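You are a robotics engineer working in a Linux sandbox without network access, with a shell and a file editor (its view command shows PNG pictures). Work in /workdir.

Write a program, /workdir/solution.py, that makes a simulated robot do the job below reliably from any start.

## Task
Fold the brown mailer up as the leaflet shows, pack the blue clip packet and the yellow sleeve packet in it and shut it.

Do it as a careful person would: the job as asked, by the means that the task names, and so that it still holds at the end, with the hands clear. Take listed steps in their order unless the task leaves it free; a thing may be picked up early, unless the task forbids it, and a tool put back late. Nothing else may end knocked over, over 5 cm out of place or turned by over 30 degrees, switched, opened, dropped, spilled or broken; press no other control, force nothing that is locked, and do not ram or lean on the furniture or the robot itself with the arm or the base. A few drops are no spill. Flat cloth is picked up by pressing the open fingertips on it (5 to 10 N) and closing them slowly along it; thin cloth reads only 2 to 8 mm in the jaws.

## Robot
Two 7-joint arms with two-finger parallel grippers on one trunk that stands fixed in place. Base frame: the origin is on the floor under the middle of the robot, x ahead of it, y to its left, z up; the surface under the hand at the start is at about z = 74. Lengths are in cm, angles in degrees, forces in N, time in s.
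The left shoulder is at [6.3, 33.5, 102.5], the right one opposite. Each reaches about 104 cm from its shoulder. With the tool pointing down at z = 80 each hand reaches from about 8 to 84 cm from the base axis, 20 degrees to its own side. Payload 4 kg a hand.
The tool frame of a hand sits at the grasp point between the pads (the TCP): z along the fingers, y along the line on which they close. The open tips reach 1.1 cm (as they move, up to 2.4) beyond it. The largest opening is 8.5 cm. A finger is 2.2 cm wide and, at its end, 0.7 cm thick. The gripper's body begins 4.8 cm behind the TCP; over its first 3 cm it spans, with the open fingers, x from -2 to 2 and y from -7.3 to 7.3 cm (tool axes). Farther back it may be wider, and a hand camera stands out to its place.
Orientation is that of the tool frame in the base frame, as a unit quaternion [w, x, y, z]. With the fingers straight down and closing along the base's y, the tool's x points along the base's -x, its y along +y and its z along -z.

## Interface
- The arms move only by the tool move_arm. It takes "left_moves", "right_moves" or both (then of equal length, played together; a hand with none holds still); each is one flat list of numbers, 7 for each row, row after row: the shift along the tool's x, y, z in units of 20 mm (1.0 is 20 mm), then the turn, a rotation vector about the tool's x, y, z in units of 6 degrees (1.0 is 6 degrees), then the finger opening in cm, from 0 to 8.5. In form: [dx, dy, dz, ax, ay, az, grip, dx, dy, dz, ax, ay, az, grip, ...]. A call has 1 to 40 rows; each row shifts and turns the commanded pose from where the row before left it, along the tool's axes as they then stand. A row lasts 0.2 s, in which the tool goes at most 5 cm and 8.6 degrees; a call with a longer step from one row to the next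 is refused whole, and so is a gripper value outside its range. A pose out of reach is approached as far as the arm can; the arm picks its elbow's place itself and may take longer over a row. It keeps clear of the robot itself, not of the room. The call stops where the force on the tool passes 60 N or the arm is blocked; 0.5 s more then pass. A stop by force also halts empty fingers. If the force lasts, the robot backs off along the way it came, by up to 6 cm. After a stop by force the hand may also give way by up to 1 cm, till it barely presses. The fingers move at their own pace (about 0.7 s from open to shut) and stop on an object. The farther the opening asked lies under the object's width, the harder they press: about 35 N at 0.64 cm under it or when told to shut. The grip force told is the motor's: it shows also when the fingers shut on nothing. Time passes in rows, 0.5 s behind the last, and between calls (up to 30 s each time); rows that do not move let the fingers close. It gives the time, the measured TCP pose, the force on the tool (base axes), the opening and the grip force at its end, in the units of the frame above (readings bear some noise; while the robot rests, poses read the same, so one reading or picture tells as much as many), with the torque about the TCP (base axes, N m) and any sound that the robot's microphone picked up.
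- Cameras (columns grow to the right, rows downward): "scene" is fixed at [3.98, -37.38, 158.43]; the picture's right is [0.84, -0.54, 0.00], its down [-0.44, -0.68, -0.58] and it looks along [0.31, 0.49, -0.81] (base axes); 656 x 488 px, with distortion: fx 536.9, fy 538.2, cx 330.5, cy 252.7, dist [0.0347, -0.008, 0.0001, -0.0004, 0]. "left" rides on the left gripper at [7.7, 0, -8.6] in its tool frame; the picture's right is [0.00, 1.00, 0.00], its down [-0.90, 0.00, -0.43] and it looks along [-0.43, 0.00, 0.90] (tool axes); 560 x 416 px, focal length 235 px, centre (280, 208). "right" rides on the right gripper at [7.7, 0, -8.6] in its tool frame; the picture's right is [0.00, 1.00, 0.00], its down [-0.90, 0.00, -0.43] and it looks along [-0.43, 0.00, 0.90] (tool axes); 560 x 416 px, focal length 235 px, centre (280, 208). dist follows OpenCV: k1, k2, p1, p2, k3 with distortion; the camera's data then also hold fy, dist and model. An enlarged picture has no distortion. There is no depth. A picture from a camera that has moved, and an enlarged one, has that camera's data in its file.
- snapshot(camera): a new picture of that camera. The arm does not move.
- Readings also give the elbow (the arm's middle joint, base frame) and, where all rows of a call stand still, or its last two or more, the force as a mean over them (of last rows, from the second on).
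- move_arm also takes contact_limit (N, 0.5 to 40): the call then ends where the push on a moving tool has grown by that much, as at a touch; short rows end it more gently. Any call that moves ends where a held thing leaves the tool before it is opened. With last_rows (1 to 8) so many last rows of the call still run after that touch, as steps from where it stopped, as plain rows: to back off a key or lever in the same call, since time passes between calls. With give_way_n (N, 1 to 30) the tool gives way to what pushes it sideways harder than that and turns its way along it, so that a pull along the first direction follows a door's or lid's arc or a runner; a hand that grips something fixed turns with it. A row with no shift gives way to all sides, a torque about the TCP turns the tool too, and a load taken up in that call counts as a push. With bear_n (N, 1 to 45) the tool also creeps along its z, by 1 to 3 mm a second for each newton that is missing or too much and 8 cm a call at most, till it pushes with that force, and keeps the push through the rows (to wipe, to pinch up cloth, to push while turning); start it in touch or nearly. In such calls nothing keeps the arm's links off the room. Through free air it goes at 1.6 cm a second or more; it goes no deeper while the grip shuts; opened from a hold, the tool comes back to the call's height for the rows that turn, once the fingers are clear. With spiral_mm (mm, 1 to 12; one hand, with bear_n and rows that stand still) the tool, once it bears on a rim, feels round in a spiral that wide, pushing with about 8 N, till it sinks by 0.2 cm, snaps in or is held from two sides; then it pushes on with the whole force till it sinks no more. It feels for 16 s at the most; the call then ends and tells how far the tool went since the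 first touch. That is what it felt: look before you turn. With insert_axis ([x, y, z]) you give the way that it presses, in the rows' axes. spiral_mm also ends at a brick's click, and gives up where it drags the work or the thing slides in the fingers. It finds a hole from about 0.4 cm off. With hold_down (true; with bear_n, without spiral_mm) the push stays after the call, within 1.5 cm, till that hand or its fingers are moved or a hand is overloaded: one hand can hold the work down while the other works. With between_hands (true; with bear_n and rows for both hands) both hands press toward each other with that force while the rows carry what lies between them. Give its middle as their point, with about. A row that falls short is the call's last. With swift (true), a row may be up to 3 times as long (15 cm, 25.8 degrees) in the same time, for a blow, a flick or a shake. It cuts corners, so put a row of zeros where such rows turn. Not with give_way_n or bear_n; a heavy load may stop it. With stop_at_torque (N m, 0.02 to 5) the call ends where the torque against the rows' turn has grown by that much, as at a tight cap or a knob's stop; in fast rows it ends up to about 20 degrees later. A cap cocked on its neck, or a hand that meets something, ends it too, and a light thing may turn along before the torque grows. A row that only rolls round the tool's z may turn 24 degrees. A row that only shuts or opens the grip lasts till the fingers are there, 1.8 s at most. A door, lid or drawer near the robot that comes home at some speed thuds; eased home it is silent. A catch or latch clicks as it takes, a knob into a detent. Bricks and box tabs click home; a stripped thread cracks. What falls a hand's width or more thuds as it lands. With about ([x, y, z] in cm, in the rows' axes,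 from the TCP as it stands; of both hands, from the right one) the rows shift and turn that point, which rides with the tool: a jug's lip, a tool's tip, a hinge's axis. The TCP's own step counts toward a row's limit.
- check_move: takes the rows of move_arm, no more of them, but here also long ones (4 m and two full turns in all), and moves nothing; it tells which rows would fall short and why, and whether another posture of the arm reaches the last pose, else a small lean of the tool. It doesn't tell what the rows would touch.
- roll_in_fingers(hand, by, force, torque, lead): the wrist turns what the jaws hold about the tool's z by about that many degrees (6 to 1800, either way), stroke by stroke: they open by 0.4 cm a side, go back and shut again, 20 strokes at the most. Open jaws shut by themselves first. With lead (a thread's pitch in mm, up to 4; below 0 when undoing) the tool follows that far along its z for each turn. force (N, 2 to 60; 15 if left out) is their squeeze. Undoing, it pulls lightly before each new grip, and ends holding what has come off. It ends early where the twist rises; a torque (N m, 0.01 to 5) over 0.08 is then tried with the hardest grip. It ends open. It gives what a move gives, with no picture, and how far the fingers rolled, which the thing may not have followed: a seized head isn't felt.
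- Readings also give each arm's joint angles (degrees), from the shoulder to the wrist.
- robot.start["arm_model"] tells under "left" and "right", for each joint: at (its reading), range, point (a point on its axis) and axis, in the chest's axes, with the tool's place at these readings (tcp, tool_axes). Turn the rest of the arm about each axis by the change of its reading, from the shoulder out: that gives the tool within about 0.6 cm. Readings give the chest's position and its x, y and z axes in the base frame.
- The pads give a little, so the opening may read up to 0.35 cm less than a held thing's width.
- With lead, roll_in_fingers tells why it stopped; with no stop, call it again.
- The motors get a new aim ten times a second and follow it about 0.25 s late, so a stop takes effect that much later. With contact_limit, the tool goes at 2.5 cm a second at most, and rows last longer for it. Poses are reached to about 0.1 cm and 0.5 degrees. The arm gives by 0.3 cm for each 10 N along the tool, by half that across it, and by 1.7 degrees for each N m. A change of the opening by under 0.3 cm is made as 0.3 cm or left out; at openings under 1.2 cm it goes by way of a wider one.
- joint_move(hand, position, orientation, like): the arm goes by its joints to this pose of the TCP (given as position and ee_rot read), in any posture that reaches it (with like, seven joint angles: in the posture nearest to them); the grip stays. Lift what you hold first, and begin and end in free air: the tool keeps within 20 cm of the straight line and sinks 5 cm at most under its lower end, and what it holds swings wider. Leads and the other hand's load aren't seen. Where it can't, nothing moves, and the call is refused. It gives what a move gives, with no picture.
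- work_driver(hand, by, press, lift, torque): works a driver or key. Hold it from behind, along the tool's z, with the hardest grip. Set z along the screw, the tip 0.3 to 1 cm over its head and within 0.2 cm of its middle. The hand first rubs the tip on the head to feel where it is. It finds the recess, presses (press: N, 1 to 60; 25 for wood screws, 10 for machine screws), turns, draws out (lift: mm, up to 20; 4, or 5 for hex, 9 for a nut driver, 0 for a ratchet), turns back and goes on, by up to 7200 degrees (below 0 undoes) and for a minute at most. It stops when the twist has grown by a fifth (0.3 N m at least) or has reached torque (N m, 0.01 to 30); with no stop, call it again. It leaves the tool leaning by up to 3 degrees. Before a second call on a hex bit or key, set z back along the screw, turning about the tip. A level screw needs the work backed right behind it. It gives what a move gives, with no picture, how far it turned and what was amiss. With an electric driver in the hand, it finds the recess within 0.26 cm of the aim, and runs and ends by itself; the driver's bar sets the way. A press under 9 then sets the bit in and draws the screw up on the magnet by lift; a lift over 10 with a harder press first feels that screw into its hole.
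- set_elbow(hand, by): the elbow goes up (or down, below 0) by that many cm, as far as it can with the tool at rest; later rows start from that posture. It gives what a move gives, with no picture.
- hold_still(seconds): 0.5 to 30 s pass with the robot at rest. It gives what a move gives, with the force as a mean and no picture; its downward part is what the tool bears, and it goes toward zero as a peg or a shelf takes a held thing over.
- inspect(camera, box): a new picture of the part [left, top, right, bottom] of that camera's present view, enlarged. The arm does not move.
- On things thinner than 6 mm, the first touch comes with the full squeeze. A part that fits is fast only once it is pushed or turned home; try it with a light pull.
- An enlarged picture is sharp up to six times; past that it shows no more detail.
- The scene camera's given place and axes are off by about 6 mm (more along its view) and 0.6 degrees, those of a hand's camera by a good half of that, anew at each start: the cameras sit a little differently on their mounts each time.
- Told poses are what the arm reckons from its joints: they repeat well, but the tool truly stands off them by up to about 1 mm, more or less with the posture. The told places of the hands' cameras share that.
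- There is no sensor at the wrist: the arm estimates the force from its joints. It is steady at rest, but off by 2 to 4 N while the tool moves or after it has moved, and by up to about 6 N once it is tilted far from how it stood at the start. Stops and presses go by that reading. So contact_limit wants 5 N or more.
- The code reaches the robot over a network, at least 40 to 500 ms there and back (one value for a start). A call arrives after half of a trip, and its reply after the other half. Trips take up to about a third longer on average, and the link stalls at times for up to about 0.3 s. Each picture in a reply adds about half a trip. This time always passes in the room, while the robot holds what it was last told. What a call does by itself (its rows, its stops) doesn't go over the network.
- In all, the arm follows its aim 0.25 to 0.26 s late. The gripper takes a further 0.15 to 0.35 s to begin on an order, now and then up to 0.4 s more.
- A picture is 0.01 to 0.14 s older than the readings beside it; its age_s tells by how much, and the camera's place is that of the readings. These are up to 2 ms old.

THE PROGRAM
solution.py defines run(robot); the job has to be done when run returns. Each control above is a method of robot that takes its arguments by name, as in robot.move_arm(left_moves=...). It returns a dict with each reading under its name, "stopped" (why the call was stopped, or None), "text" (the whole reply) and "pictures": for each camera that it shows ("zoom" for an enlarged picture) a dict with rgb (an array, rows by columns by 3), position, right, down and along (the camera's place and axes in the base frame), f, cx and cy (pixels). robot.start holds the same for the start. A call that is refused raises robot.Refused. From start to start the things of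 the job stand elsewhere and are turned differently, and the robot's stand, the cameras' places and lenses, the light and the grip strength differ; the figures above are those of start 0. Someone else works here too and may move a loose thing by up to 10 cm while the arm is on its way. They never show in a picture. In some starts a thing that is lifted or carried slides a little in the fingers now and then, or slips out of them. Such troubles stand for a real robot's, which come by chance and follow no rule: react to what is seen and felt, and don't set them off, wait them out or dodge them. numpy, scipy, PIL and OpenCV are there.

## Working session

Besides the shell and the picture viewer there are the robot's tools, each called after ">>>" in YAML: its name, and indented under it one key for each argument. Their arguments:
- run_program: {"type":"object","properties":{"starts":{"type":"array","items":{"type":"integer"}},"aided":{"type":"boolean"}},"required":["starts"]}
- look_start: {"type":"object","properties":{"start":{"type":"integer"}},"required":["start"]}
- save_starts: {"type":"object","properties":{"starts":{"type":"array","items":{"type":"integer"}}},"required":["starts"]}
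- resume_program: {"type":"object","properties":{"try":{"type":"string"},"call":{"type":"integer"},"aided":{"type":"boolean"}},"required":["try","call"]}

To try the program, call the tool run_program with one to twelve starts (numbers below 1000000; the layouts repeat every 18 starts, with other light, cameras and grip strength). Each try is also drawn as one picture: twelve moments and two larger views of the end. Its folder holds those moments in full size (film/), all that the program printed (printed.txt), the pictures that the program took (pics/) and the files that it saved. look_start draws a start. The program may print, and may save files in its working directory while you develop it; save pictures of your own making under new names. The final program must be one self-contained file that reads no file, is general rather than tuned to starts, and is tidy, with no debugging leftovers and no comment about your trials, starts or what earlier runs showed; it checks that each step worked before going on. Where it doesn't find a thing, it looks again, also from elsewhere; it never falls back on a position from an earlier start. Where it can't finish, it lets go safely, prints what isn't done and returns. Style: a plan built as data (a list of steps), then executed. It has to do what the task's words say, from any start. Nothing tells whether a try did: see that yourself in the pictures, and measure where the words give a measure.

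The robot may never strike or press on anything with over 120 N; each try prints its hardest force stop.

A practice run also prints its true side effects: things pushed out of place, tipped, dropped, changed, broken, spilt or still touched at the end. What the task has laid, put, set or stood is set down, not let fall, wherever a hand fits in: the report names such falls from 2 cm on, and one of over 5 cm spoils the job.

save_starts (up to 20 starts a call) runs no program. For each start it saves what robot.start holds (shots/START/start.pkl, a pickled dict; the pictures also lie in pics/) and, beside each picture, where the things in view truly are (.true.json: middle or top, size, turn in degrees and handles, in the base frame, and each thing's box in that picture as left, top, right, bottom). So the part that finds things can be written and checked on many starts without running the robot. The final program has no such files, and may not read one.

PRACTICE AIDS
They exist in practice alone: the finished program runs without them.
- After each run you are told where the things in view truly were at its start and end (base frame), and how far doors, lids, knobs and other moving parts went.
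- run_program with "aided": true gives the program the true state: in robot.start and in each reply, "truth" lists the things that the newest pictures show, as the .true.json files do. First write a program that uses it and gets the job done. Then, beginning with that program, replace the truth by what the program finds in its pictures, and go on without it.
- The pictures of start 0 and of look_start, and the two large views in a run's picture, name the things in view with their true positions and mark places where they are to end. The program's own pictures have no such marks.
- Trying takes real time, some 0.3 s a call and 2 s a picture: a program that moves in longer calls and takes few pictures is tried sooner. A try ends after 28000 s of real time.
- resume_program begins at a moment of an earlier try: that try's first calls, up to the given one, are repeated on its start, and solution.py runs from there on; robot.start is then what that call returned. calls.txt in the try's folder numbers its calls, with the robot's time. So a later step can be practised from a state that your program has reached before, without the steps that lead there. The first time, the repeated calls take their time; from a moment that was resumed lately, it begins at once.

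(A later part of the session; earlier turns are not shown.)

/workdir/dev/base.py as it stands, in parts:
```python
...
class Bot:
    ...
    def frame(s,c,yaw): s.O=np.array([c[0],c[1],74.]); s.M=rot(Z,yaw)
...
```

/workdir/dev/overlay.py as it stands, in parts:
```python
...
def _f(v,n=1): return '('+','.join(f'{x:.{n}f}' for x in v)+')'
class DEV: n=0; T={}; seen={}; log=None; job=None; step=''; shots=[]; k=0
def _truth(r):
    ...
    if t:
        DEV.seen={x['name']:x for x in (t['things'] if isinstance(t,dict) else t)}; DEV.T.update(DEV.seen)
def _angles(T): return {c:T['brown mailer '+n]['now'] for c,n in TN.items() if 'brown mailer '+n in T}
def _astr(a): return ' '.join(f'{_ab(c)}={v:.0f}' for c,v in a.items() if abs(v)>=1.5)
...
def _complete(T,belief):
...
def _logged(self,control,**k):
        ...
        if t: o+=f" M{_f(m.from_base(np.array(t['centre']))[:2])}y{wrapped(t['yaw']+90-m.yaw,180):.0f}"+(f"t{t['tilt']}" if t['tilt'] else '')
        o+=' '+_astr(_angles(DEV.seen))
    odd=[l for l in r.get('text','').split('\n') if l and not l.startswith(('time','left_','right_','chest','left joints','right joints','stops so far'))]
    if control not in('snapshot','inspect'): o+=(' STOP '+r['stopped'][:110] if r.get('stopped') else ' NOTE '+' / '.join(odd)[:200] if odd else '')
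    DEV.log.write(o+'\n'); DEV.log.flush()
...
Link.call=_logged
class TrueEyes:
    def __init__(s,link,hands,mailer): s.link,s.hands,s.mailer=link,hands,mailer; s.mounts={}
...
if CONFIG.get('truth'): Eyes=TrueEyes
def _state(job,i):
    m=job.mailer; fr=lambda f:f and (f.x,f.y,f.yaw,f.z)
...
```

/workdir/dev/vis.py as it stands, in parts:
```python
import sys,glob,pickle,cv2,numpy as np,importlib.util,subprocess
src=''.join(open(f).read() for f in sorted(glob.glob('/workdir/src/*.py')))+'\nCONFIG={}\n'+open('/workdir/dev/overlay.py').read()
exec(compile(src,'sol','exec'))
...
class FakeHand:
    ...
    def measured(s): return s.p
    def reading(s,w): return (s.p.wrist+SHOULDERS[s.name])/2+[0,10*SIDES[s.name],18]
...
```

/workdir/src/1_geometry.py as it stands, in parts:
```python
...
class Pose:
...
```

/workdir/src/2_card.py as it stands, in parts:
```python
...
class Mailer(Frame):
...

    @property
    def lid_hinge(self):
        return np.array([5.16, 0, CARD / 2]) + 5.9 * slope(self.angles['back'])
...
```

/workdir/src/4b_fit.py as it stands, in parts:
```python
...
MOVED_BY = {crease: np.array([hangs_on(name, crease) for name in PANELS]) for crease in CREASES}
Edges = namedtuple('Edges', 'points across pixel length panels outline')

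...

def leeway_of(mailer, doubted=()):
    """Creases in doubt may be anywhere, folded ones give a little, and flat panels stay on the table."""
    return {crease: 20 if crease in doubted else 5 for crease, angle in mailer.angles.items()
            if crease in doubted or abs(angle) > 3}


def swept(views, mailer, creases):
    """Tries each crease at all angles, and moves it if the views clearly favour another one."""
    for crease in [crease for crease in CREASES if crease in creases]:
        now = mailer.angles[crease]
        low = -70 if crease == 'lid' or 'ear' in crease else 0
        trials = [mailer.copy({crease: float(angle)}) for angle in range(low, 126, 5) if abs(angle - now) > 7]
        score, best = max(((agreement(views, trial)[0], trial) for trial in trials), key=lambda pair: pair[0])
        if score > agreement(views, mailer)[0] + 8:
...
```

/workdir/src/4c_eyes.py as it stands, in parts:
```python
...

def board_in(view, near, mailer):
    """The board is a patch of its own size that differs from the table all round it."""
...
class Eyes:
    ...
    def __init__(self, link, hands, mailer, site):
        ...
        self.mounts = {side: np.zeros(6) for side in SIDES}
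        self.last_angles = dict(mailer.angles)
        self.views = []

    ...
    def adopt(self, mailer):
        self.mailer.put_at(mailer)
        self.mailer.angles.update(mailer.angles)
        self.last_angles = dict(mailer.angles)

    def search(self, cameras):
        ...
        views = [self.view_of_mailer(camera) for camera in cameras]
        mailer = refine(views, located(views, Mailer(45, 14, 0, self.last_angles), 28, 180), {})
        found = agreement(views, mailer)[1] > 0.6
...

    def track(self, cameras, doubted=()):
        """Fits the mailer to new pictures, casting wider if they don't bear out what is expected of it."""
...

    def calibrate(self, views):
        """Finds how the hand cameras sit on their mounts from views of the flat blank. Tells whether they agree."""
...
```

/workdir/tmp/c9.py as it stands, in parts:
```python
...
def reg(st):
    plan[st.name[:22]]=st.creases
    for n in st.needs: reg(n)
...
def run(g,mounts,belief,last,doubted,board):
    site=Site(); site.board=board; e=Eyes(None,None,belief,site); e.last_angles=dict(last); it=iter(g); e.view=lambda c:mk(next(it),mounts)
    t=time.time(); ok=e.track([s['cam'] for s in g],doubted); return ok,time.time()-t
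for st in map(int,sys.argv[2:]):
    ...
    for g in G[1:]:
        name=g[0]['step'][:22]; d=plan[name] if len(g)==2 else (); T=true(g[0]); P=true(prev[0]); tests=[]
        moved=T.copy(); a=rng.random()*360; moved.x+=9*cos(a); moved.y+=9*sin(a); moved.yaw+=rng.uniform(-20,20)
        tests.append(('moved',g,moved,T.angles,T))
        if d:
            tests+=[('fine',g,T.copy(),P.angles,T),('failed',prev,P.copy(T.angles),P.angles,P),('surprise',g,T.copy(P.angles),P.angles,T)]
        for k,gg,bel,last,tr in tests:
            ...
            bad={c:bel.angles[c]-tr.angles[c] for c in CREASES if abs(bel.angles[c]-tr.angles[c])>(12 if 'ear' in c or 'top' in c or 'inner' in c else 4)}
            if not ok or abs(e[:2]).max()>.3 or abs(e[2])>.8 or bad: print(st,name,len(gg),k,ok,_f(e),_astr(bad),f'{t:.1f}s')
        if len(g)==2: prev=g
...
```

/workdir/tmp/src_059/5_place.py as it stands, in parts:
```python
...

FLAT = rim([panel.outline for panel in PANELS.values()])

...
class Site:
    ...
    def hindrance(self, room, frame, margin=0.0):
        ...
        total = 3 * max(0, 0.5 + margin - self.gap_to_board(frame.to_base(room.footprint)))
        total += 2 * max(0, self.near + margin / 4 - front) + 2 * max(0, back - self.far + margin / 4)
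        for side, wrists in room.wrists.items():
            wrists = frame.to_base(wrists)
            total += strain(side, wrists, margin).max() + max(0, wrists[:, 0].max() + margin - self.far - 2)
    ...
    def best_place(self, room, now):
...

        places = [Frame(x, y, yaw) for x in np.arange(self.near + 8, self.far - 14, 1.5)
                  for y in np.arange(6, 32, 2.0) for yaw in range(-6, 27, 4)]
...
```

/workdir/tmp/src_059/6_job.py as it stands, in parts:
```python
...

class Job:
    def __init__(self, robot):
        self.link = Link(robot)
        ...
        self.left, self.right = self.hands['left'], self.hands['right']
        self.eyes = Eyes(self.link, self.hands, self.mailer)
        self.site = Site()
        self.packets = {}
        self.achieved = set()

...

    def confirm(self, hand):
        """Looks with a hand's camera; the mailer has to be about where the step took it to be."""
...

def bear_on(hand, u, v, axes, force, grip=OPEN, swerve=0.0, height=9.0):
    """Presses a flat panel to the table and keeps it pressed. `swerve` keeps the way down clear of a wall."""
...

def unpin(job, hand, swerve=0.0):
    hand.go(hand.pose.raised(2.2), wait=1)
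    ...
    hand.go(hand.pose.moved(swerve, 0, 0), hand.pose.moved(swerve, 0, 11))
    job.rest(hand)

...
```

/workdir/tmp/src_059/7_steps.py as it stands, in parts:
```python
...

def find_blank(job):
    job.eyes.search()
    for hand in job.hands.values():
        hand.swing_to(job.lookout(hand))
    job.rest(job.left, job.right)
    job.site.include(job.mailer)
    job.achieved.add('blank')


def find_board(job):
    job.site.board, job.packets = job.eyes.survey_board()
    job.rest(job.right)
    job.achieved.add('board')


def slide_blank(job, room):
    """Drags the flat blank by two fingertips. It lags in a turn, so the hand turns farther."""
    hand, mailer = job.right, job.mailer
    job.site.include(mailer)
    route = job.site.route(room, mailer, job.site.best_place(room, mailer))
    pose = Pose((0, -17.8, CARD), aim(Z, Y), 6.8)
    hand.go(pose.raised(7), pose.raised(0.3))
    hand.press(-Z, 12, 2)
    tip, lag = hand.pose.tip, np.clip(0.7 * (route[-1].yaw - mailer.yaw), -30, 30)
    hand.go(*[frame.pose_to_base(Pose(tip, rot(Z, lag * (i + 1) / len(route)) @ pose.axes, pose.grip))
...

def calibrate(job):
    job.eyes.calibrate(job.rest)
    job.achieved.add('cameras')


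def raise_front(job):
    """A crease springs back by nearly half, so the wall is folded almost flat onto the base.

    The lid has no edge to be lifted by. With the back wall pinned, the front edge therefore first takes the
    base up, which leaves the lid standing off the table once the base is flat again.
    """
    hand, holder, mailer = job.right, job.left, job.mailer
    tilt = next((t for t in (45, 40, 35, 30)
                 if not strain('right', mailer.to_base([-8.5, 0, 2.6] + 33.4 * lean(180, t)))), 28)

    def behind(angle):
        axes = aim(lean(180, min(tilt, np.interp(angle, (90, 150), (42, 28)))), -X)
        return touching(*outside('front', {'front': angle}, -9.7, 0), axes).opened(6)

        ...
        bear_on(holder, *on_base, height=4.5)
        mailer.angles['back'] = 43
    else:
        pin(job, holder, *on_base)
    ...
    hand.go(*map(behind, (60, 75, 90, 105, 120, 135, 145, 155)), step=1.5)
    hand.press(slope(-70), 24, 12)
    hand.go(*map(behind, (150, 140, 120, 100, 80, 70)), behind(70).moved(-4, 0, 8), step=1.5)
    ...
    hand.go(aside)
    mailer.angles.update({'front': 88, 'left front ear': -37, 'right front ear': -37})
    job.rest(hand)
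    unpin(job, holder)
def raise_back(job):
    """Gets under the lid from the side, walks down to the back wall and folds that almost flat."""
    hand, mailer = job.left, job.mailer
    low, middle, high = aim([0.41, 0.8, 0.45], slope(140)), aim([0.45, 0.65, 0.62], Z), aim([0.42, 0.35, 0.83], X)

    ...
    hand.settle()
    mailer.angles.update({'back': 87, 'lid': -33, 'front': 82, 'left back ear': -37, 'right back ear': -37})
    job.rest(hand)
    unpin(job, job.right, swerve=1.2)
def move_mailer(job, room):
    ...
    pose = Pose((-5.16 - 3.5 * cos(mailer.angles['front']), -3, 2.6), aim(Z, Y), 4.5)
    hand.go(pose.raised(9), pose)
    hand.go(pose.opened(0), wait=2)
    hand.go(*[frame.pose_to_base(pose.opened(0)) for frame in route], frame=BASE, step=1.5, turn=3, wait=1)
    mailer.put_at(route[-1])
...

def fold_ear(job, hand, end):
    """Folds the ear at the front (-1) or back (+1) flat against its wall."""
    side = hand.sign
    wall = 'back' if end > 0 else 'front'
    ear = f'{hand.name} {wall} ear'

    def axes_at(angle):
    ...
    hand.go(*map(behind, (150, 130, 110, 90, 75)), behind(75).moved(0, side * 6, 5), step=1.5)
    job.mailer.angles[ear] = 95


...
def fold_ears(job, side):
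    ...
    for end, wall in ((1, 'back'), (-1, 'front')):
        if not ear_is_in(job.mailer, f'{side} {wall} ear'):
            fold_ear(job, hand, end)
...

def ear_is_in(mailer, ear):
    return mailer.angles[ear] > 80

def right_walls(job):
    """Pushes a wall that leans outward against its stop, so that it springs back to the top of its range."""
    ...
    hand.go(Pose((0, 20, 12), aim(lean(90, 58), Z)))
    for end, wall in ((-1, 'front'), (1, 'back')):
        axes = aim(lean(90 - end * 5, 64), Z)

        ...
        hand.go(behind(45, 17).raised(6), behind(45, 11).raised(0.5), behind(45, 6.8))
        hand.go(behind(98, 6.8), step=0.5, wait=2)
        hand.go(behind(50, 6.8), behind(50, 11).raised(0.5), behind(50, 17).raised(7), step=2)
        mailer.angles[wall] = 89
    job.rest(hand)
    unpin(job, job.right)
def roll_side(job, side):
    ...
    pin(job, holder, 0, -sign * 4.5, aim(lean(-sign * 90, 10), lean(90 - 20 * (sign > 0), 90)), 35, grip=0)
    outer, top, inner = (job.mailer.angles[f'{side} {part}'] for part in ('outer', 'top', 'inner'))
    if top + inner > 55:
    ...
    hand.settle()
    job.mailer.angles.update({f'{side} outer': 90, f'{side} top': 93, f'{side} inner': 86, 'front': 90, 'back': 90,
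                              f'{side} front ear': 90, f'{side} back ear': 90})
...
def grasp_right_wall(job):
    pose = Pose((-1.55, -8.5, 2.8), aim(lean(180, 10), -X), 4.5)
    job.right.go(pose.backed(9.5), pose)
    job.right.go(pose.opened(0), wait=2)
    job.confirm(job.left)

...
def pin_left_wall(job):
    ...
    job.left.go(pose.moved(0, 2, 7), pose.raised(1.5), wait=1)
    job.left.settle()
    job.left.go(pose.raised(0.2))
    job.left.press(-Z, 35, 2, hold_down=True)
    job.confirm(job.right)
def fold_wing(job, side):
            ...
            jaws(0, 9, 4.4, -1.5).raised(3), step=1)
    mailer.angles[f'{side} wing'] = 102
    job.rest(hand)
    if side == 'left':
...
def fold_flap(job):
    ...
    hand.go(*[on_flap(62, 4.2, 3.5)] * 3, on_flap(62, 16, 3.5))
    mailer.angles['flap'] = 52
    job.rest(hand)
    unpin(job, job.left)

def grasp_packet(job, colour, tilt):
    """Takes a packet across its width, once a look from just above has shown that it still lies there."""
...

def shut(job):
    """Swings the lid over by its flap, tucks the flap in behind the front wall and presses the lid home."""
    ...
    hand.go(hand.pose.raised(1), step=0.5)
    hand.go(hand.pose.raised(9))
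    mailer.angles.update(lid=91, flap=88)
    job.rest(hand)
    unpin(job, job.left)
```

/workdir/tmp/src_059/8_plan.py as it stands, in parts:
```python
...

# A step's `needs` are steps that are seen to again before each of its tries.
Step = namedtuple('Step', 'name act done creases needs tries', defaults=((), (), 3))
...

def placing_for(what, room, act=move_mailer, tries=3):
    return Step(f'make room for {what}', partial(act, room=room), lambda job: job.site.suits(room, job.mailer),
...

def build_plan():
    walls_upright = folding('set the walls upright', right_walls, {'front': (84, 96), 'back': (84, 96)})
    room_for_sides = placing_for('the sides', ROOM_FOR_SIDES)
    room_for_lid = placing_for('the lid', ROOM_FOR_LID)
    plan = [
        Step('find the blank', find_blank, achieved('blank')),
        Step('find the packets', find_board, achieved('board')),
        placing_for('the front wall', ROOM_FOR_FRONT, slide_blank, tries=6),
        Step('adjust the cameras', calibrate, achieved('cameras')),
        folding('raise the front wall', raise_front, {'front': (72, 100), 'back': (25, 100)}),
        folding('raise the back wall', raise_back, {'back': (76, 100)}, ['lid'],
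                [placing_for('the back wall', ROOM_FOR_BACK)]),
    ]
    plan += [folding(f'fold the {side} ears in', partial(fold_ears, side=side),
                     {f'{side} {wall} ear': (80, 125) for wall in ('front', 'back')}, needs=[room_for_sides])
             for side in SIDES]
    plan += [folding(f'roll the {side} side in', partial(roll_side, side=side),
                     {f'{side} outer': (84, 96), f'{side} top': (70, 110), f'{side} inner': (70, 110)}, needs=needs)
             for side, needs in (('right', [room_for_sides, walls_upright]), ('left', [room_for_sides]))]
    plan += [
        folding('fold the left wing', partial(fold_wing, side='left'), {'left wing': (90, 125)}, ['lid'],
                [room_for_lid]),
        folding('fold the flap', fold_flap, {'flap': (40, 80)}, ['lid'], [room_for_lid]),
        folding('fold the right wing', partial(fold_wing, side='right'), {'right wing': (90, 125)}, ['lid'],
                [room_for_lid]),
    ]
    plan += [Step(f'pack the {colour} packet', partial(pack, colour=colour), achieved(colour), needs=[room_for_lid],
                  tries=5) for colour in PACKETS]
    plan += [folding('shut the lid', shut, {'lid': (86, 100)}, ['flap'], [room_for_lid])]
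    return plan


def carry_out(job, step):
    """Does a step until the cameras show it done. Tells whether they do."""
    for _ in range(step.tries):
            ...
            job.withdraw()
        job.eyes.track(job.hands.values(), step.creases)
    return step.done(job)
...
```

```bash
cd /workdir; python3 - <<'E'
def edit(p,*pairs):
    p='/workdir/src/'+p; s=open(p).read()
    for a,b in pairs:
        if isinstance(a,tuple):
            i=s.index(a[0]); j=s.index(a[1],i) if a[1] else len(s); s=s[:i]+b+s[j:]
        else:
            assert s.count(a)==1,(p,a,s.count(a)); s=s.replace(a,b)
    open(p,'w').write(s)
open('/workdir/dev/ed.py','w').write('''def edit(p,*pairs):
    p='/workdir/src/'+p; s=open(p).read()
    for a,b in pairs:
        if isinstance(a,tuple):
            i=s.index(a[0]); j=s.index(a[1],i) if a[1] else len(s); s=s[:i]+b+s[j:]
        else:
            assert s.count(a)==1,(p,a,s.count(a)); s=s.replace(a,b)
    open(p,'w').write(s)
''')
edit('4b_fit.py',('''        trials = [mailer.copy({crease: float(angle)}) for angle in range(low, 126, 5) if abs(angle - now) > 7]
''','''        high = 125 if 'ear' in crease or 'wing' in crease else 100
        trials = [mailer.copy({crease: float(angle)}) for angle in range(low, high + 1, 5) if abs(angle - now) > 7]
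'''))
edit('4c_eyes.py',
("        self.last_angles = dict(mailer.angles)\n        self.views = []","        self.views = []"),
("        self.mailer.angles.update(mailer.angles)\n        self.last_angles = dict(mailer.angles)\n","        self.mailer.angles.update(mailer.angles)\n"),
("Mailer(45, 14, 0, self.last_angles)","Mailer(45, 14, 0, self.mailer.angles)"),
(("    def track(","    def calibrate"),'''    def check(self, camera):
        """Tells whether one camera shows the mailer about where it is taken to be, and corrects its place."""
        views = [self.view_of_mailer(camera)]
        mailer = refine(views, self.mailer, leeway_of(self.mailer))
        there = (agreement(views, mailer)[1] > 0.7 and mailer.distance(self.mailer) < 2.5
                 and abs(mailer.yaw - self.mailer.yaw) < 8)
        if there:
            self.adopt(mailer)
        return there

    def track(self, expected):
        """Fits the mailer to both hands' pictures. Its creases may have reached the expected angles or not."""
        views = self.views = [self.view_of_mailer(side) for side in SIDES]
        angles = self.mailer.angles
        guesses = [self.mailer.copy({crease: angles[crease] + share * (angle - angles[crease])
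                                     for crease, angle in expected.items()})
                   for share in ((1, 0.5, 0) if expected else (0,))]

        def best_of(mailers):
            return max(((*agreement(views, mailer), mailer) for mailer in mailers), key=lambda fit: fit[0])[1:]

        share, mailer = best_of(fitted(views, guess, expected) for guess in guesses)
        if share < 0.82:
            moved = [fitted(views, located(views, guess, 14, 45), expected) for guess in guesses]
            share, mailer = best_of([mailer, *moved])
        if share < 0.82:
            share, mailer = best_of([mailer, fitted(views, mailer, CREASES)])
        if share > 0.7:
            self.adopt(mailer)
        return share > 0.7

'''),
('''def board_in(''','''def slide_of(view, colour, place, axes):
    """How far a held packet has slid along and up from its place in the fingers, and how far it has tipped."""
    pixels = coloured(view, colour)
    pixels = pixels[np.linalg.norm(view.on_level(pixels, place[2] + 1.7) - place, axis=1) < 8]
    if len(pixels) < 400:
        return None

    def placed(numbers):
        along, up, tipped = numbers
        return place + (corners(PACKETS[colour]) @ rot(Y, tipped).T + [along, 0, up]) @ axes.T

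    numbers, misfit = fit_corners(view, pixels, placed, [np.zeros(3)])
    return numbers if misfit < 4 else None


def board_in('''))
edit('5_place.py',
("        total += 2 * max(0, self.near + margin / 4 - front) + 2 * max(0, back - self.far + margin / 4)\n",
 "        total += 2 * max(0, self.near + margin / 4 - front) + 2 * max(0, back - self.far + margin / 4)\n        total += 6 * max(0, NEAREST_WORK - front)\n"),
("FLAT = rim(","NEAREST_WORK = 21.5\nFLAT = rim("),
("np.arange(self.near + 8, self.far - 14, 1.5)","np.arange(max(self.near, NEAREST_WORK) + 8, self.far - 14, 1.0)"))
edit('6_job.py',
('''        self.eyes = Eyes(self.link, self.hands, self.mailer)
        self.site = Site()
''','''        self.site = Site()
        self.eyes = Eyes(self.link, self.hands, self.mailer, self.site)
'''),
(("    def confirm(","def bear_on"),'''    def find_mailer(self):
        """Searches with the fixed camera, then with the hands' cameras, and leaves the hands watching."""
        def go_to_lookouts():
            for hand in self.hands.values():
                hand.swing_to(self.lookout(hand))
            self.rest(self.left, self.right)

        if not self.eyes.search(['scene']):
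            for x, y in MAILER_SPOTS:
                self.mailer.put_at(Frame(x, y))
                go_to_lookouts()
                if self.eyes.search(SIDES) or self.eyes.search(['scene']):
                    break
            else:
                raise Mishap('the mailer is nowhere to be seen')
        go_to_lookouts()

    def look(self, expected):
        if not self.eyes.track(expected):
            self.find_mailer()
            if not self.eyes.track(expected):
                raise Mishap('the folds of the mailer cannot be made out')

    def confirm(self, hand):
        if not self.eyes.check(hand.name):
            raise Mishap('the mailer is not where it was')

    def survey(self, likely):
        """Views from the right hand: first of the likely places, then all over its side of the table."""
        for x, y in [(frame.x, frame.y) for frame in likely] + PACKET_SPOTS:
            eye = np.array([np.clip(x - 8, 28, 58), np.clip(y - 3, -40, self.mailer.y), TABLE + 32])
            self.right.go(viewpoint(eye, (x, y, TABLE), -X), frame=BASE, wait=1)
            yield self.eyes.view('right')

    def support(self, place):
        """The height of what a packet at this place lies on."""
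        if np.all(abs(self.mailer.from_base(place)[:2]) < [5.2, 8.2]):
            return TABLE + CARD + sum(size.height for colour, size in PACKETS.items() if colour in self.achieved)
        on_board = self.site.board is None or self.site.gap_to_board(place[None]) < 0
        return TABLE + BOARD.height * on_board


'''),
("class Job:\n","MAILER_SPOTS = [(40, 18), (52, 12), (34, 8)]\nPACKET_SPOTS = [(45, -20), (62, -18), (32, -28), (48, 0)]\n\n\nclass Job:\n"),
(("def bear_on","def unpin"),'''def bear_on(hand, u, v, axes, force, grip=OPEN, swerve=0.0, height=9.0, check=lambda: None):
    """Presses a flat panel to the table and keeps it pressed. `swerve` keeps the way down clear of a wall."""
    pose = touching(np.array([u, v, CARD + 0.3]), Z, axes).opened(grip)
    hand.go(pose.moved(swerve, 0, height), step=4.2 if height > 5 else 1.2)
    check()
    hand.go(pose.moved(swerve, 0, 0.3), pose, step=4.2 if height > 5 else 1.2)
    hand.press(-Z, force, 2, hold_down=True)
    check()


def pin(job, hand, *where, **how):
    bear_on(hand, *where, **how, check=partial(job.confirm, job.other(hand)))


'''))
edit('7_steps.py',
(("def find_blank","def slide_blank"),'''def find_blank(job):
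    job.find_mailer()
    job.look({})
    job.site.include(job.mailer)
    job.achieved.add('blank')


def find_board(job):
    def packets_in(view):
        places = {colour: packet_in(view, colour, job.support)[0] for colour in PACKETS}
        return {colour: place for colour, place in places.items() if place}

    for view in job.survey(packets_in(job.eyes.view('scene')).values()):
        seen = packets_in(view)
        job.packets.update(seen)
        for packet in seen.values():
            job.site.board = job.site.board or board_in(view, packet, job.mailer)
        if job.site.board and len(job.packets) == len(PACKETS):
            job.achieved.add('board')
            break
    job.rest(job.right)


'''),
("    hand.go(pose.raised(7), pose.raised(0.3))\n    hand.press(-Z, 12, 2)\n","    hand.go(pose.raised(7))\n    job.confirm(job.left)\n    hand.go(pose.raised(0.3))\n    hand.press(-Z, 12, 2)\n    job.confirm(job.left)\n"),
(("def calibrate","def raise_front"),'''def calibrate(job):
    """Shows each camera the flat blank from several sides, which tells how it sits on its hand."""
    views = []
    for hand, tour in ((job.left, [((7, 14, 32), Y)]), (job.left, [((9, 4, 33), -Y)]),
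                       (job.right, [((3, -6, 32), Y), ((8, -14, 32), X), ((3, -10, 32), Y)])):
        try:
            for eye, to_camera in tour:
                hand.go(viewpoint(np.array(eye, float), (7, 0, 0), to_camera), wait=1)
                views.append(job.eyes.view_of_mailer(hand.name))
        except Mishap as mishap:
            print(f'A view is left out: {mishap}')
        job.rest(hand)
    if job.eyes.calibrate(views + [job.eyes.view_of_mailer(side) for side in SIDES]):
        job.achieved.add('cameras')


'''),
("{'front': angle}, -9.7, 0), axes)","{'front': angle}, -10, 0), axes)"),
("        mailer.angles['back'] = 43\n",""),
("slope(-70), 24, 12)","slope(-70), 26, 14)"),
("    mailer.angles.update({'front': 88, 'left front ear': -37, 'right front ear': -37})\n",""),
("    mailer.angles.update({'back': 87, 'lid': -33, 'front': 82, 'left back ear': -37, 'right back ear': -37})\n",""),
("    hand.go(pose.raised(9), pose)\n    hand.go(pose.opened(0), wait=2)\n","    hand.go(pose.raised(9))\n    job.confirm(job.left)\n    hand.go(pose, pose.opened(0), wait=2)\n    job.confirm(job.left)\n"),
('''def fold_ear(job, hand, end):
    """Folds the ear at the front (-1) or back (+1) flat against its wall."""
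    side = hand.sign
    wall = 'back' if end > 0 else 'front'
    ear = f'{hand.name} {wall} ear'
''','''def fold_ear(job, hand, end):
    """Folds the ear at the front (-1) or back (+1) flat against its wall."""
    side = hand.sign
'''),
("    job.mailer.angles[ear] = 95\n",""),
("not ear_is_in(job.mailer, f'{side} {wall} ear')","job.mailer.angles[f'{side} {wall} ear'] < EAR_IN"),
(("def ear_is_in","def right_walls"),""),
("def fold_ear(job","EAR_IN = 80\n\n\ndef fold_ear(job"),
('''    hand, mailer = job.left, job.mailer
    pin(job, job.right, -0.5, 0.8, aim(lean(180, 4), -X), 33, grip=6.5)''','''    hand = job.left
    pin(job, job.right, -0.5, 0, aim(lean(180, 4), -X), 26)'''),
("    for end, wall in ((-1, 'front'), (1, 'back')):\n        axes","    for end in (-1, 1):\n        axes"),
("behind(98, 6.8)","behind(97, 6.8)"),
("        mailer.angles[wall] = 89\n",""),
(("    job.mailer.angles.update({f'{side} outer': 90","    job.rest(hand)"),""),
("    job.right.go(pose.backed(9.5), pose)\n    job.right.go(pose.opened(0), wait=2)\n","    job.right.go(pose.backed(9.5))\n    job.confirm(job.left)\n    job.right.go(pose)\n    job.right.go(pose.opened(0), wait=2)\n"),
("    job.left.settle()\n    job.left.go(pose.raised(0.2))","    job.left.settle()\n    job.confirm(job.right)\n    job.left.go(pose.raised(0.2))"),
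("    mailer.angles[f'{side} wing'] = 102\n",""),
("    mailer.angles['flap'] = 52\n",""),
("    hand.go(hand.pose.raised(9))\n    mailer.angles.update(lid=91, flap=88)\n","    hand.go(hand.pose.raised(7), hand.pose.moved(0, -14, 11))\n"),
(("def grasp_packet","def shut"),'''def seek_packet(job, colour):
    for view in job.survey([job.packets[colour]]):
        packet, _ = packet_in(view, colour, job.support)
        if packet:
            return packet
    raise Mishap(f'the {colour} packet is nowhere to be seen')


def grasp_packet(job, colour, tilt):
    """Takes a packet across its width, once a look from just above has shown that it still lies there."""
    hand, size = job.right, PACKETS[colour]
    grasp = Pose((0, 0, 0.35 + sin(tilt)), aim(lean(0, tilt), X), size.width + 2.6)
    for _ in range(5):
        before = job.packets[colour]
        before.yaw = 150 + wrapped(before.yaw - 150, 180)
        hand.go(grasp.raised(7), frame=before, wait=1)
        hand.settle()
        packet, sure = packet_in(job.eyes.view('right'), colour, job.support)
        packet = job.packets[colour] = packet or seek_packet(job, colour)
        packet.yaw = before.yaw + wrapped(packet.yaw - before.yaw, 180)
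        if sure and packet.distance(before) < 1.5 and abs(packet.yaw - before.yaw) < 8:
            break
    else:
        raise Mishap(f'the {colour} packet cannot be made out')
    if hand.go(grasp.raised(3), grasp.raised(0.3), frame=packet, step=2, contact_limit=10):
        raise Mishap(f'something is in the way of the {colour} packet')
    held = grasp.opened(size.width - 0.6)
    hand.go(grasp, held, frame=packet, wait=4)
    if abs(hand.reading('grip_width') - size.width) > 0.5:
        raise Mishap(f'the {colour} packet is not in the fingers')
    return packet.pose_to_base(held)


def set_down(hand, pose):
    """Lowers a held packet to where it should meet its support, and lets go if it does meet it there."""
    hand.go(pose.raised(0.9), step=1.5, contact_limit=10, carrying=True)
    if hand.pose.tip[2] > pose.tip[2] + 1.5:
        raise Mishap('the packet met something on its way down')
    hand.go(pose.raised(-0.5), step=0.4, contact_limit=6, carrying=True)
    loose = hand.pose.opened(hand.reading('grip_width') + 1.4)
    hand.go(loose, wait=3)
    hand.go(loose.backed(3), loose.backed(9))


def carry_in(job, colour, tilt):
    """Carries a held packet low to the tray and brings it in from the front, clear of the wings and the lid."""
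    hand, mailer = job.right, job.mailer
    grip, above = hand.target.grip, 0.35 + sin(tilt)

    def at(u, v, height):
        return Pose((u, v, height + above), aim(lean(180, tilt), -X), grip)

    hand.go(hand.pose.raised(2.6), step=1.5, carrying=True)
    hand.go(at(-4.5, -15, 4), at(-4.5, -14, 7.6), step=2.5, carrying=True)
    job.confirm(job.left)
    hand.go(at(-4.5, -3, 7.6), at(0, 0, 7.6), step=2.5, carrying=True)
    slide = slide_of(job.eyes.view('right'), colour, hand.measured().tip - above * Z, mailer.axes)
    if slide is None or np.any(abs(slide) > [1.6, 1.2, 15]):
        raise Mishap(f'the {colour} packet has shifted in the fingers')
    u = 0.15 - slide[0]
    hand.go(at(u, 0, 7.6), carrying=True)
    set_down(hand, at(u, 0, job.support(mailer.origin) - TABLE - slide[1]))


def pack(job, colour):
    hand, mailer = job.right, job.mailer
    tilt = np.clip((mailer.lid_slope - 58) / 3, 0, 9)
    taken = grasp_packet(job, colour, tilt)
    try:
        carry_in(job, colour, tilt)
    except Slip:
        job.packets[colour] = Frame(*hand.target.tip[:2], job.packets[colour].yaw)
        raise
    except Mishap:
        taken = mailer.pose_from_base(taken)
        hand.go(hand.pose.raised(8.5 - hand.pose.tip[2]), taken.raised(7), step=2.5, carrying=True)
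        set_down(hand, taken)
        raise
    job.rest(hand)
    job.achieved.add(colour)


'''))
edit('8_plan.py',
(("# A step's","def placing_for"),'''# `expected` holds the angles that a step should leave creases at. Its `needs` are seen to before each of its tries.
Step = namedtuple('Step', 'name act done expected needs tries', defaults=({}, (), 3))


def achieved(what):
    return lambda job: what in job.achieved


def packed(colour):
    return lambda job: colour in job.achieved and job.eyes.shows_in_tray(colour)


def folding(name, act, folds, along={}, needs=()):
    """A step that is done once its creases are seen within their (lowest, usual, highest) angles.

    `along` gives the usual angles of other creases that it moves.
    """
    def done(job):
        return all(low <= job.mailer.angles[crease] <= high for crease, (low, _, high) in folds.items())

    return Step(name, act, done, {**along, **{crease: usual for crease, (_, usual, _) in folds.items()}}, needs)


def ears(angle, sides=SIDES, walls=('front', 'back')):
    return {f'{side} {wall} ear': angle for side in sides for wall in walls}


'''),
(("def build_plan","def carry_out"),'''def build_plan():
    room_for_sides = placing_for('the sides', ROOM_FOR_SIDES)
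    room_for_lid = placing_for('the lid', ROOM_FOR_LID)
    walls_upright = folding('set the walls upright', right_walls, {'front': (84, 88, 96), 'back': (84, 88, 96)})
    ears_in = {side: folding(f'fold the {side} ears in', partial(fold_ears, side=side), ears((EAR_IN, 96, 125), [side]),
                             {'front': 77, 'back': 78}, [room_for_sides]) for side in SIDES}
    sides_in = [folding(f'roll the {side} side in', partial(roll_side, side=side),
                        {f'{side} outer': (85, 90, 96), f'{side} top': (70, 93, 115), f'{side} inner': (65, 86, 110)},
                        ears(90, [side]), [room_for_sides, ears_in[side], *needs])
                for side, needs in (('right', [walls_upright]), ('left', []))]
    wings_up = {side: folding(f'fold the {side} wing', partial(fold_wing, side=side), {f'{side} wing': (90, 101, 125)},
                              {'lid': -38}, [room_for_lid]) for side in SIDES}
    flap_up = folding('fold the flap', fold_flap, {'flap': (40, 53, 80)}, {'lid': -38}, [room_for_lid])
    return [
        Step('find the blank', find_blank, achieved('blank')),
        Step('find the packets', find_board, achieved('board')),
        placing_for('the front wall', ROOM_FOR_FRONT, slide_blank, tries=6),
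        Step('adjust the cameras', calibrate, achieved('cameras')),
        folding('raise the front wall', raise_front, {'front': (72, 86, 100), 'back': (25, 38, 100)},
                ears(-30, walls=['front']), [placing_for('the front wall', ROOM_FOR_FRONT, slide_blank)]),
        folding('raise the back wall', raise_back, {'back': (76, 87, 100)}, {'lid': -36, **ears(-39, walls=['back'])},
                [placing_for('the back wall', ROOM_FOR_BACK)]),
        *ears_in.values(),
        *sides_in,
        wings_up['left'],
        flap_up,
        wings_up['right'],
        *(Step(f'pack the {colour} packet', partial(pack, colour=colour), packed(colour), needs=[room_for_lid], tries=5)
          for colour in PACKETS),
        folding('shut the lid', shut, {'lid': (85, 91, 100)}, {'flap': 88}, [room_for_lid]),
    ]


'''),
("job.eyes.track(job.hands.values(), step.creases)","job.look(step.expected)"))
E
sed -n '/^def slide_blank/,/^def calibrate/p' src/7_steps.py
```

```text
def slide_blank(job, room):
    """Drags the flat blank by two fingertips. It lags in a turn, so the hand turns farther."""
    hand, mailer = job.right, job.mailer
    job.site.include(mailer)
    route = job.site.route(room, mailer, job.site.best_place(room, mailer))
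    pose = Pose((0, -17.8, CARD), aim(Z, Y), 6.8)
    hand.go(pose.raised(7))
    job.confirm(job.left)
    hand.go(pose.raised(0.3))
    hand.press(-Z, 12, 2)
    job.confirm(job.left)
    tip, lag = hand.pose.tip, np.clip(0.7 * (route[-1].yaw - mailer.yaw), -30, 30)
    hand.go(*[frame.pose_to_base(Pose(tip, rot(Z, lag * (i + 1) / len(route)) @ pose.axes, pose.grip))
              for i, frame in enumerate(route)], frame=BASE, step=1.2, turn=4, bear_n=12)
    mailer.put_at(route[-1])
    hand.go(hand.pose.raised(8))
    job.rest(hand, job.left)


def calibrate(job):
```

```bash
cd /workdir; python3 - <<'E'
exec(open('dev/ed.py').read())
edit('7_steps.py',("    taken = grasp_packet(job, colour, tilt)\n","    job.achieved.discard(colour)\n    taken = grasp_packet(job, colour, tilt)\n"),
("    job.rest(hand)\n    job.achieved.add(colour)\n","    job.packets[colour] = Frame(mailer.x, mailer.y, mailer.yaw, job.support(mailer.origin))\n    job.achieved.add(colour)\n    job.rest(hand)\n"))
edit('../dev/overlay.py',(("class TrueEyes","def _state"),'''import time as _time
def _note(t): DEV.log and (DEV.log.write(t+'\\n'),DEV.log.flush())
def _wrap_eyes(name):
    old=getattr(Eyes,name)
    def new(s,*a):
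        if DEV.log is None: return old(s,*a)
        DEV.recent={}; t=_time.process_time(); b=s.mailer.copy(); ok=old(s,*a); m=s.mailer; T=DEV.recent or DEV.seen
        o=f"{name} {ok} {_time.process_time()-t:.1f}s d{_f([*b.from_base(m.origin)[:2],m.yaw-b.yaw])}"; bad=not ok
        if name=='calibrate': o+=' '+' '.join(_f(v,2) for v in s.mounts.values())
        if name in('track','check') : o+=f" q{DEV.q:.2f}"
        f,A,known=_complete(T,m.angles) if T else (None,0,0)
        if f:
            e=[*f.from_base(m.origin)[:2],m.yaw-f.yaw]; d={c:m.angles[c]-A[c] for c in known if abs(m.angles[c]-A[c])>(12 if c[-3:] in('ear','top','ner') else 3.5)}
            o+=f" err{_f(e,2)} {_astr(d)}"; bad|=name!='search' and (max(abs(e[0]),abs(e[1]))>(.35 if 'cameras' in DEV.job.achieved else 1) or bool(d))
        _note(('! ' if bad else '~ ')+f'@{DEV.n} '+o); return ok
    setattr(Eyes,name,new)
for _n in('search','check','track','calibrate'): _wrap_eyes(_n)
_agree=agreement
def agreement(v,m): r=_agree(v,m); DEV.q=r[1]; return r
_pin_=packet_in; _slide=slide_of
def packet_in(v,c,s):
    p,ok=_pin_(v,c,s); t=DEV.seen.get('blue clip packet' if c=='blue' else 'yellow sleeve packet')
    _note(f"~ {c} {p and _f([p.x,p.y,p.yaw,p.z])} {ok}"+(f" true {t['centre']} {t['yaw']} t{t['tilt']}" if t else '')); return p,ok
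def slide_of(v,c,p,a):
    r=_slide(v,c,p,a); t=DEV.seen.get('blue clip packet' if c=='blue' else 'yellow sleeve packet')
    _note(f"{'!' if r is None or (abs(r)>[.4,.4,5]).any() else '~'} slide {c} {r}"+(f" true {(np.array(t['centre'])-p-[0,0,.85])@a} t{t['tilt']}" if t else '')); return r
_print=print
def print(*a,**k): _print(*a,**k); _note('! '+' '.join(map(str,a)))
'''),
("DEV.T.update(DEV.seen)\n","DEV.T.update(DEV.seen); DEV.recent.update(DEV.seen)\n"),
("class DEV: n=0;","class DEV: recent={}; q=0; n=0;"),
("        o+=' '+_astr(_angles(DEV.seen))\n","        o+=' '+_astr(_angles(DEV.seen))\n        if 'pack' in DEV.step: o+=''.join(f\" {n[0]}{_f(m.from_base(np.array(t['centre'])))}y{wrapped(t['yaw']-m.yaw,180):.0f}t{t['tilt']}\" for n,t in DEV.seen.items() if 'packet' in n)\n"),
)
s=open('tmp/c9.py').read()
s=s.replace('st.creases','st.expected').replace("e.last_angles=dict(last); ","").replace("ok=e.track([s['cam'] for s in g],doubted)","ok=e.track(doubted) if len(g)==2 else e.check(g[0]['cam'])").replace("if len(g)==2 else ();","if len(g)==2 else {};")
s=s.replace("[('fine',g,T.copy(),P.angles,T),('failed',prev,P.copy(T.angles),P.angles,P),('surprise',g,T.copy(P.angles),P.angles,T)]","[('fine',g,T.copy(P.angles),P.angles,T),('failed',prev,P.copy(),P.angles,P)]")
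s=s.replace("moved=T.copy();","moved=T.copy(P.angles if d else ());").replace("            if not ok or","            if len(gg)==1 and k=='moved' and not ok: continue\n            if not ok or").replace("        if d:\n","        if len(g)==1: tests.append(('fine',g,T.copy(),0,T))\n        if d:\n")
open('tmp/c9.py','w').write(s)
E
export OMP_NUM_THREADS=1; (python3 tmp/c9.py 0 19 23 27 34 > tmp/o1 2>&1 &  python3 tmp/c9.py 1 20 25 29 > tmp/o2 2>&1; wait); cat tmp/o1 tmp/o2 | sed 's/np.float64//g'
```

```text
19 shut the lid 2 moved True (0.1,0.1,-0.1) FL=-8 4.8s
19 shut the lid 2 fine True (0.0,0.1,-0.1) FL=-8 2.5s
19 {'moved': (2.5), 'fine': (1.2), 'failed': (2.1)}
23 shut the lid 2 moved True (-0.1,0.0,0.0) FL=-9 5.0s
23 shut the lid 2 fine True (-0.1,0.0,0.1) FL=-9 1.9s
23 {'moved': (3.1), 'fine': (1.4), 'failed': (2.5)}
27 {'moved': (3.0), 'fine': (1.4), 'failed': (2.3)}
34 roll the left side in 2 failed True (-0.0,0.1,-0.1) lo=-4 lt=20 li=-13 4.5s
34 shut the lid 2 moved True (-0.1,-0.1,-0.1) FL=-8 4.4s
34 shut the lid 2 fine True (-0.1,-0.1,-0.1) FL=-8 2.5s
34 {'moved': (3.1), 'fine': (1.4), 'failed': (2.5)}
20 roll the left side in 2 moved True (-0.1,0.2,0.0) lt=-24 li=26 12.0s
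20 roll the left side in 2 fine True (-0.1,0.2,0.0) lt=-24 li=26 5.9s
20 roll the left side in 2 failed True (-0.1,0.1,-0.1) lt=15 li=-19 4.5s
20 shut the lid 2 moved True (-0.1,-0.1,0.1) FL=-8 5.3s
20 shut the lid 2 fine True (-0.0,-0.1,0.1) FL=-8 2.5s
20 {'moved': (2.7), 'fine': (1.2), 'failed': (2.2)}
25 roll the right side in 2 moved True (-0.0,-0.1,-0.1) rbe=12 13.0s
25 roll the right side in 2 fine True (-0.0,-0.1,-0.1) rbe=12 5.9s
25 {'moved': (3.1), 'fine': (1.5), 'failed': (2.4)}
29 roll the left side in 2 failed True (-0.0,0.1,0.1) lt=13 li=-20 4.4s
29 {'moved': (2.8), 'fine': (1.3), 'failed': (2.3)}
```

```bash
cd /workdir; python3 - <<'E'
exec(open('dev/ed.py').read())
edit('4b_fit.py',(("def leeway_of","        now = "),'''def leeway_of(mailer, doubted=()):
    """Creases in doubt may be anywhere, folded ones give a little, and flat panels stay on the table."""
    return {crease: 20 if crease in doubted and crease not in NARROW else 5 for crease, angle in mailer.angles.items()
            if crease in doubted or abs(angle) > 3}


def swept(views, mailer, creases):
    """Tries each crease at all angles, and moves it if the views clearly favour another one."""
    for crease in [crease for crease in CREASES if crease in creases and crease not in NARROW]:
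'''),
("Edges = named","NARROW = [f'{side} top' for side in SIDES]\nEdges = named"))
edit('8_plan.py',(("    sides_in = [","    wings_up"),'''    sides_in = [Step(f'roll the {side} side in', partial(roll_side, side=side), locked(side),
                     {f'{side} outer': 90, f'{side} top': 93, f'{side} inner': 86, **ears(90, [side])},
                     [room_for_sides, ears_in[side], *needs])
                for side, needs in (('right', [walls_upright]), ('left', []))]
'''),
("def folding(",'''def locked(side):
    def done(job):
        outer, top, inner = job.mailer.side_angles(side)
        return abs(outer - 90) < 5 and abs(outer + top + inner - 269) < 11

    return done


def folding('''))
edit('2_card.py',("    @property\n    def lid_hinge","    def side_angles(self, side):\n        return [self.angles[f'{side} {part}'] for part in ('outer', 'top', 'inner')]\n\n    @property\n    def lid_hinge"))
edit('7_steps.py',("(job.mailer.angles[f'{side} {part}'] for part in ('outer', 'top', 'inner'))","job.mailer.side_angles(side)"))
E
export OMP_NUM_THREADS=1; python3 tmp/c9.py 1 20 | sed 's/np.float64//g'; python3 -m pyflakes --version; ./build.py tries=2; cp -r src tmp/src_060
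```

```text
20 shut the lid 2 moved True (-0.1,-0.1,0.1) FL=-8 5.2s
20 shut the lid 2 fine True (-0.0,-0.1,0.1) FL=-8 2.3s
20 {'moved': (2.9), 'fine': (1.3), 'failed': (2.2)}
python3.13: No module named pyflakes
```

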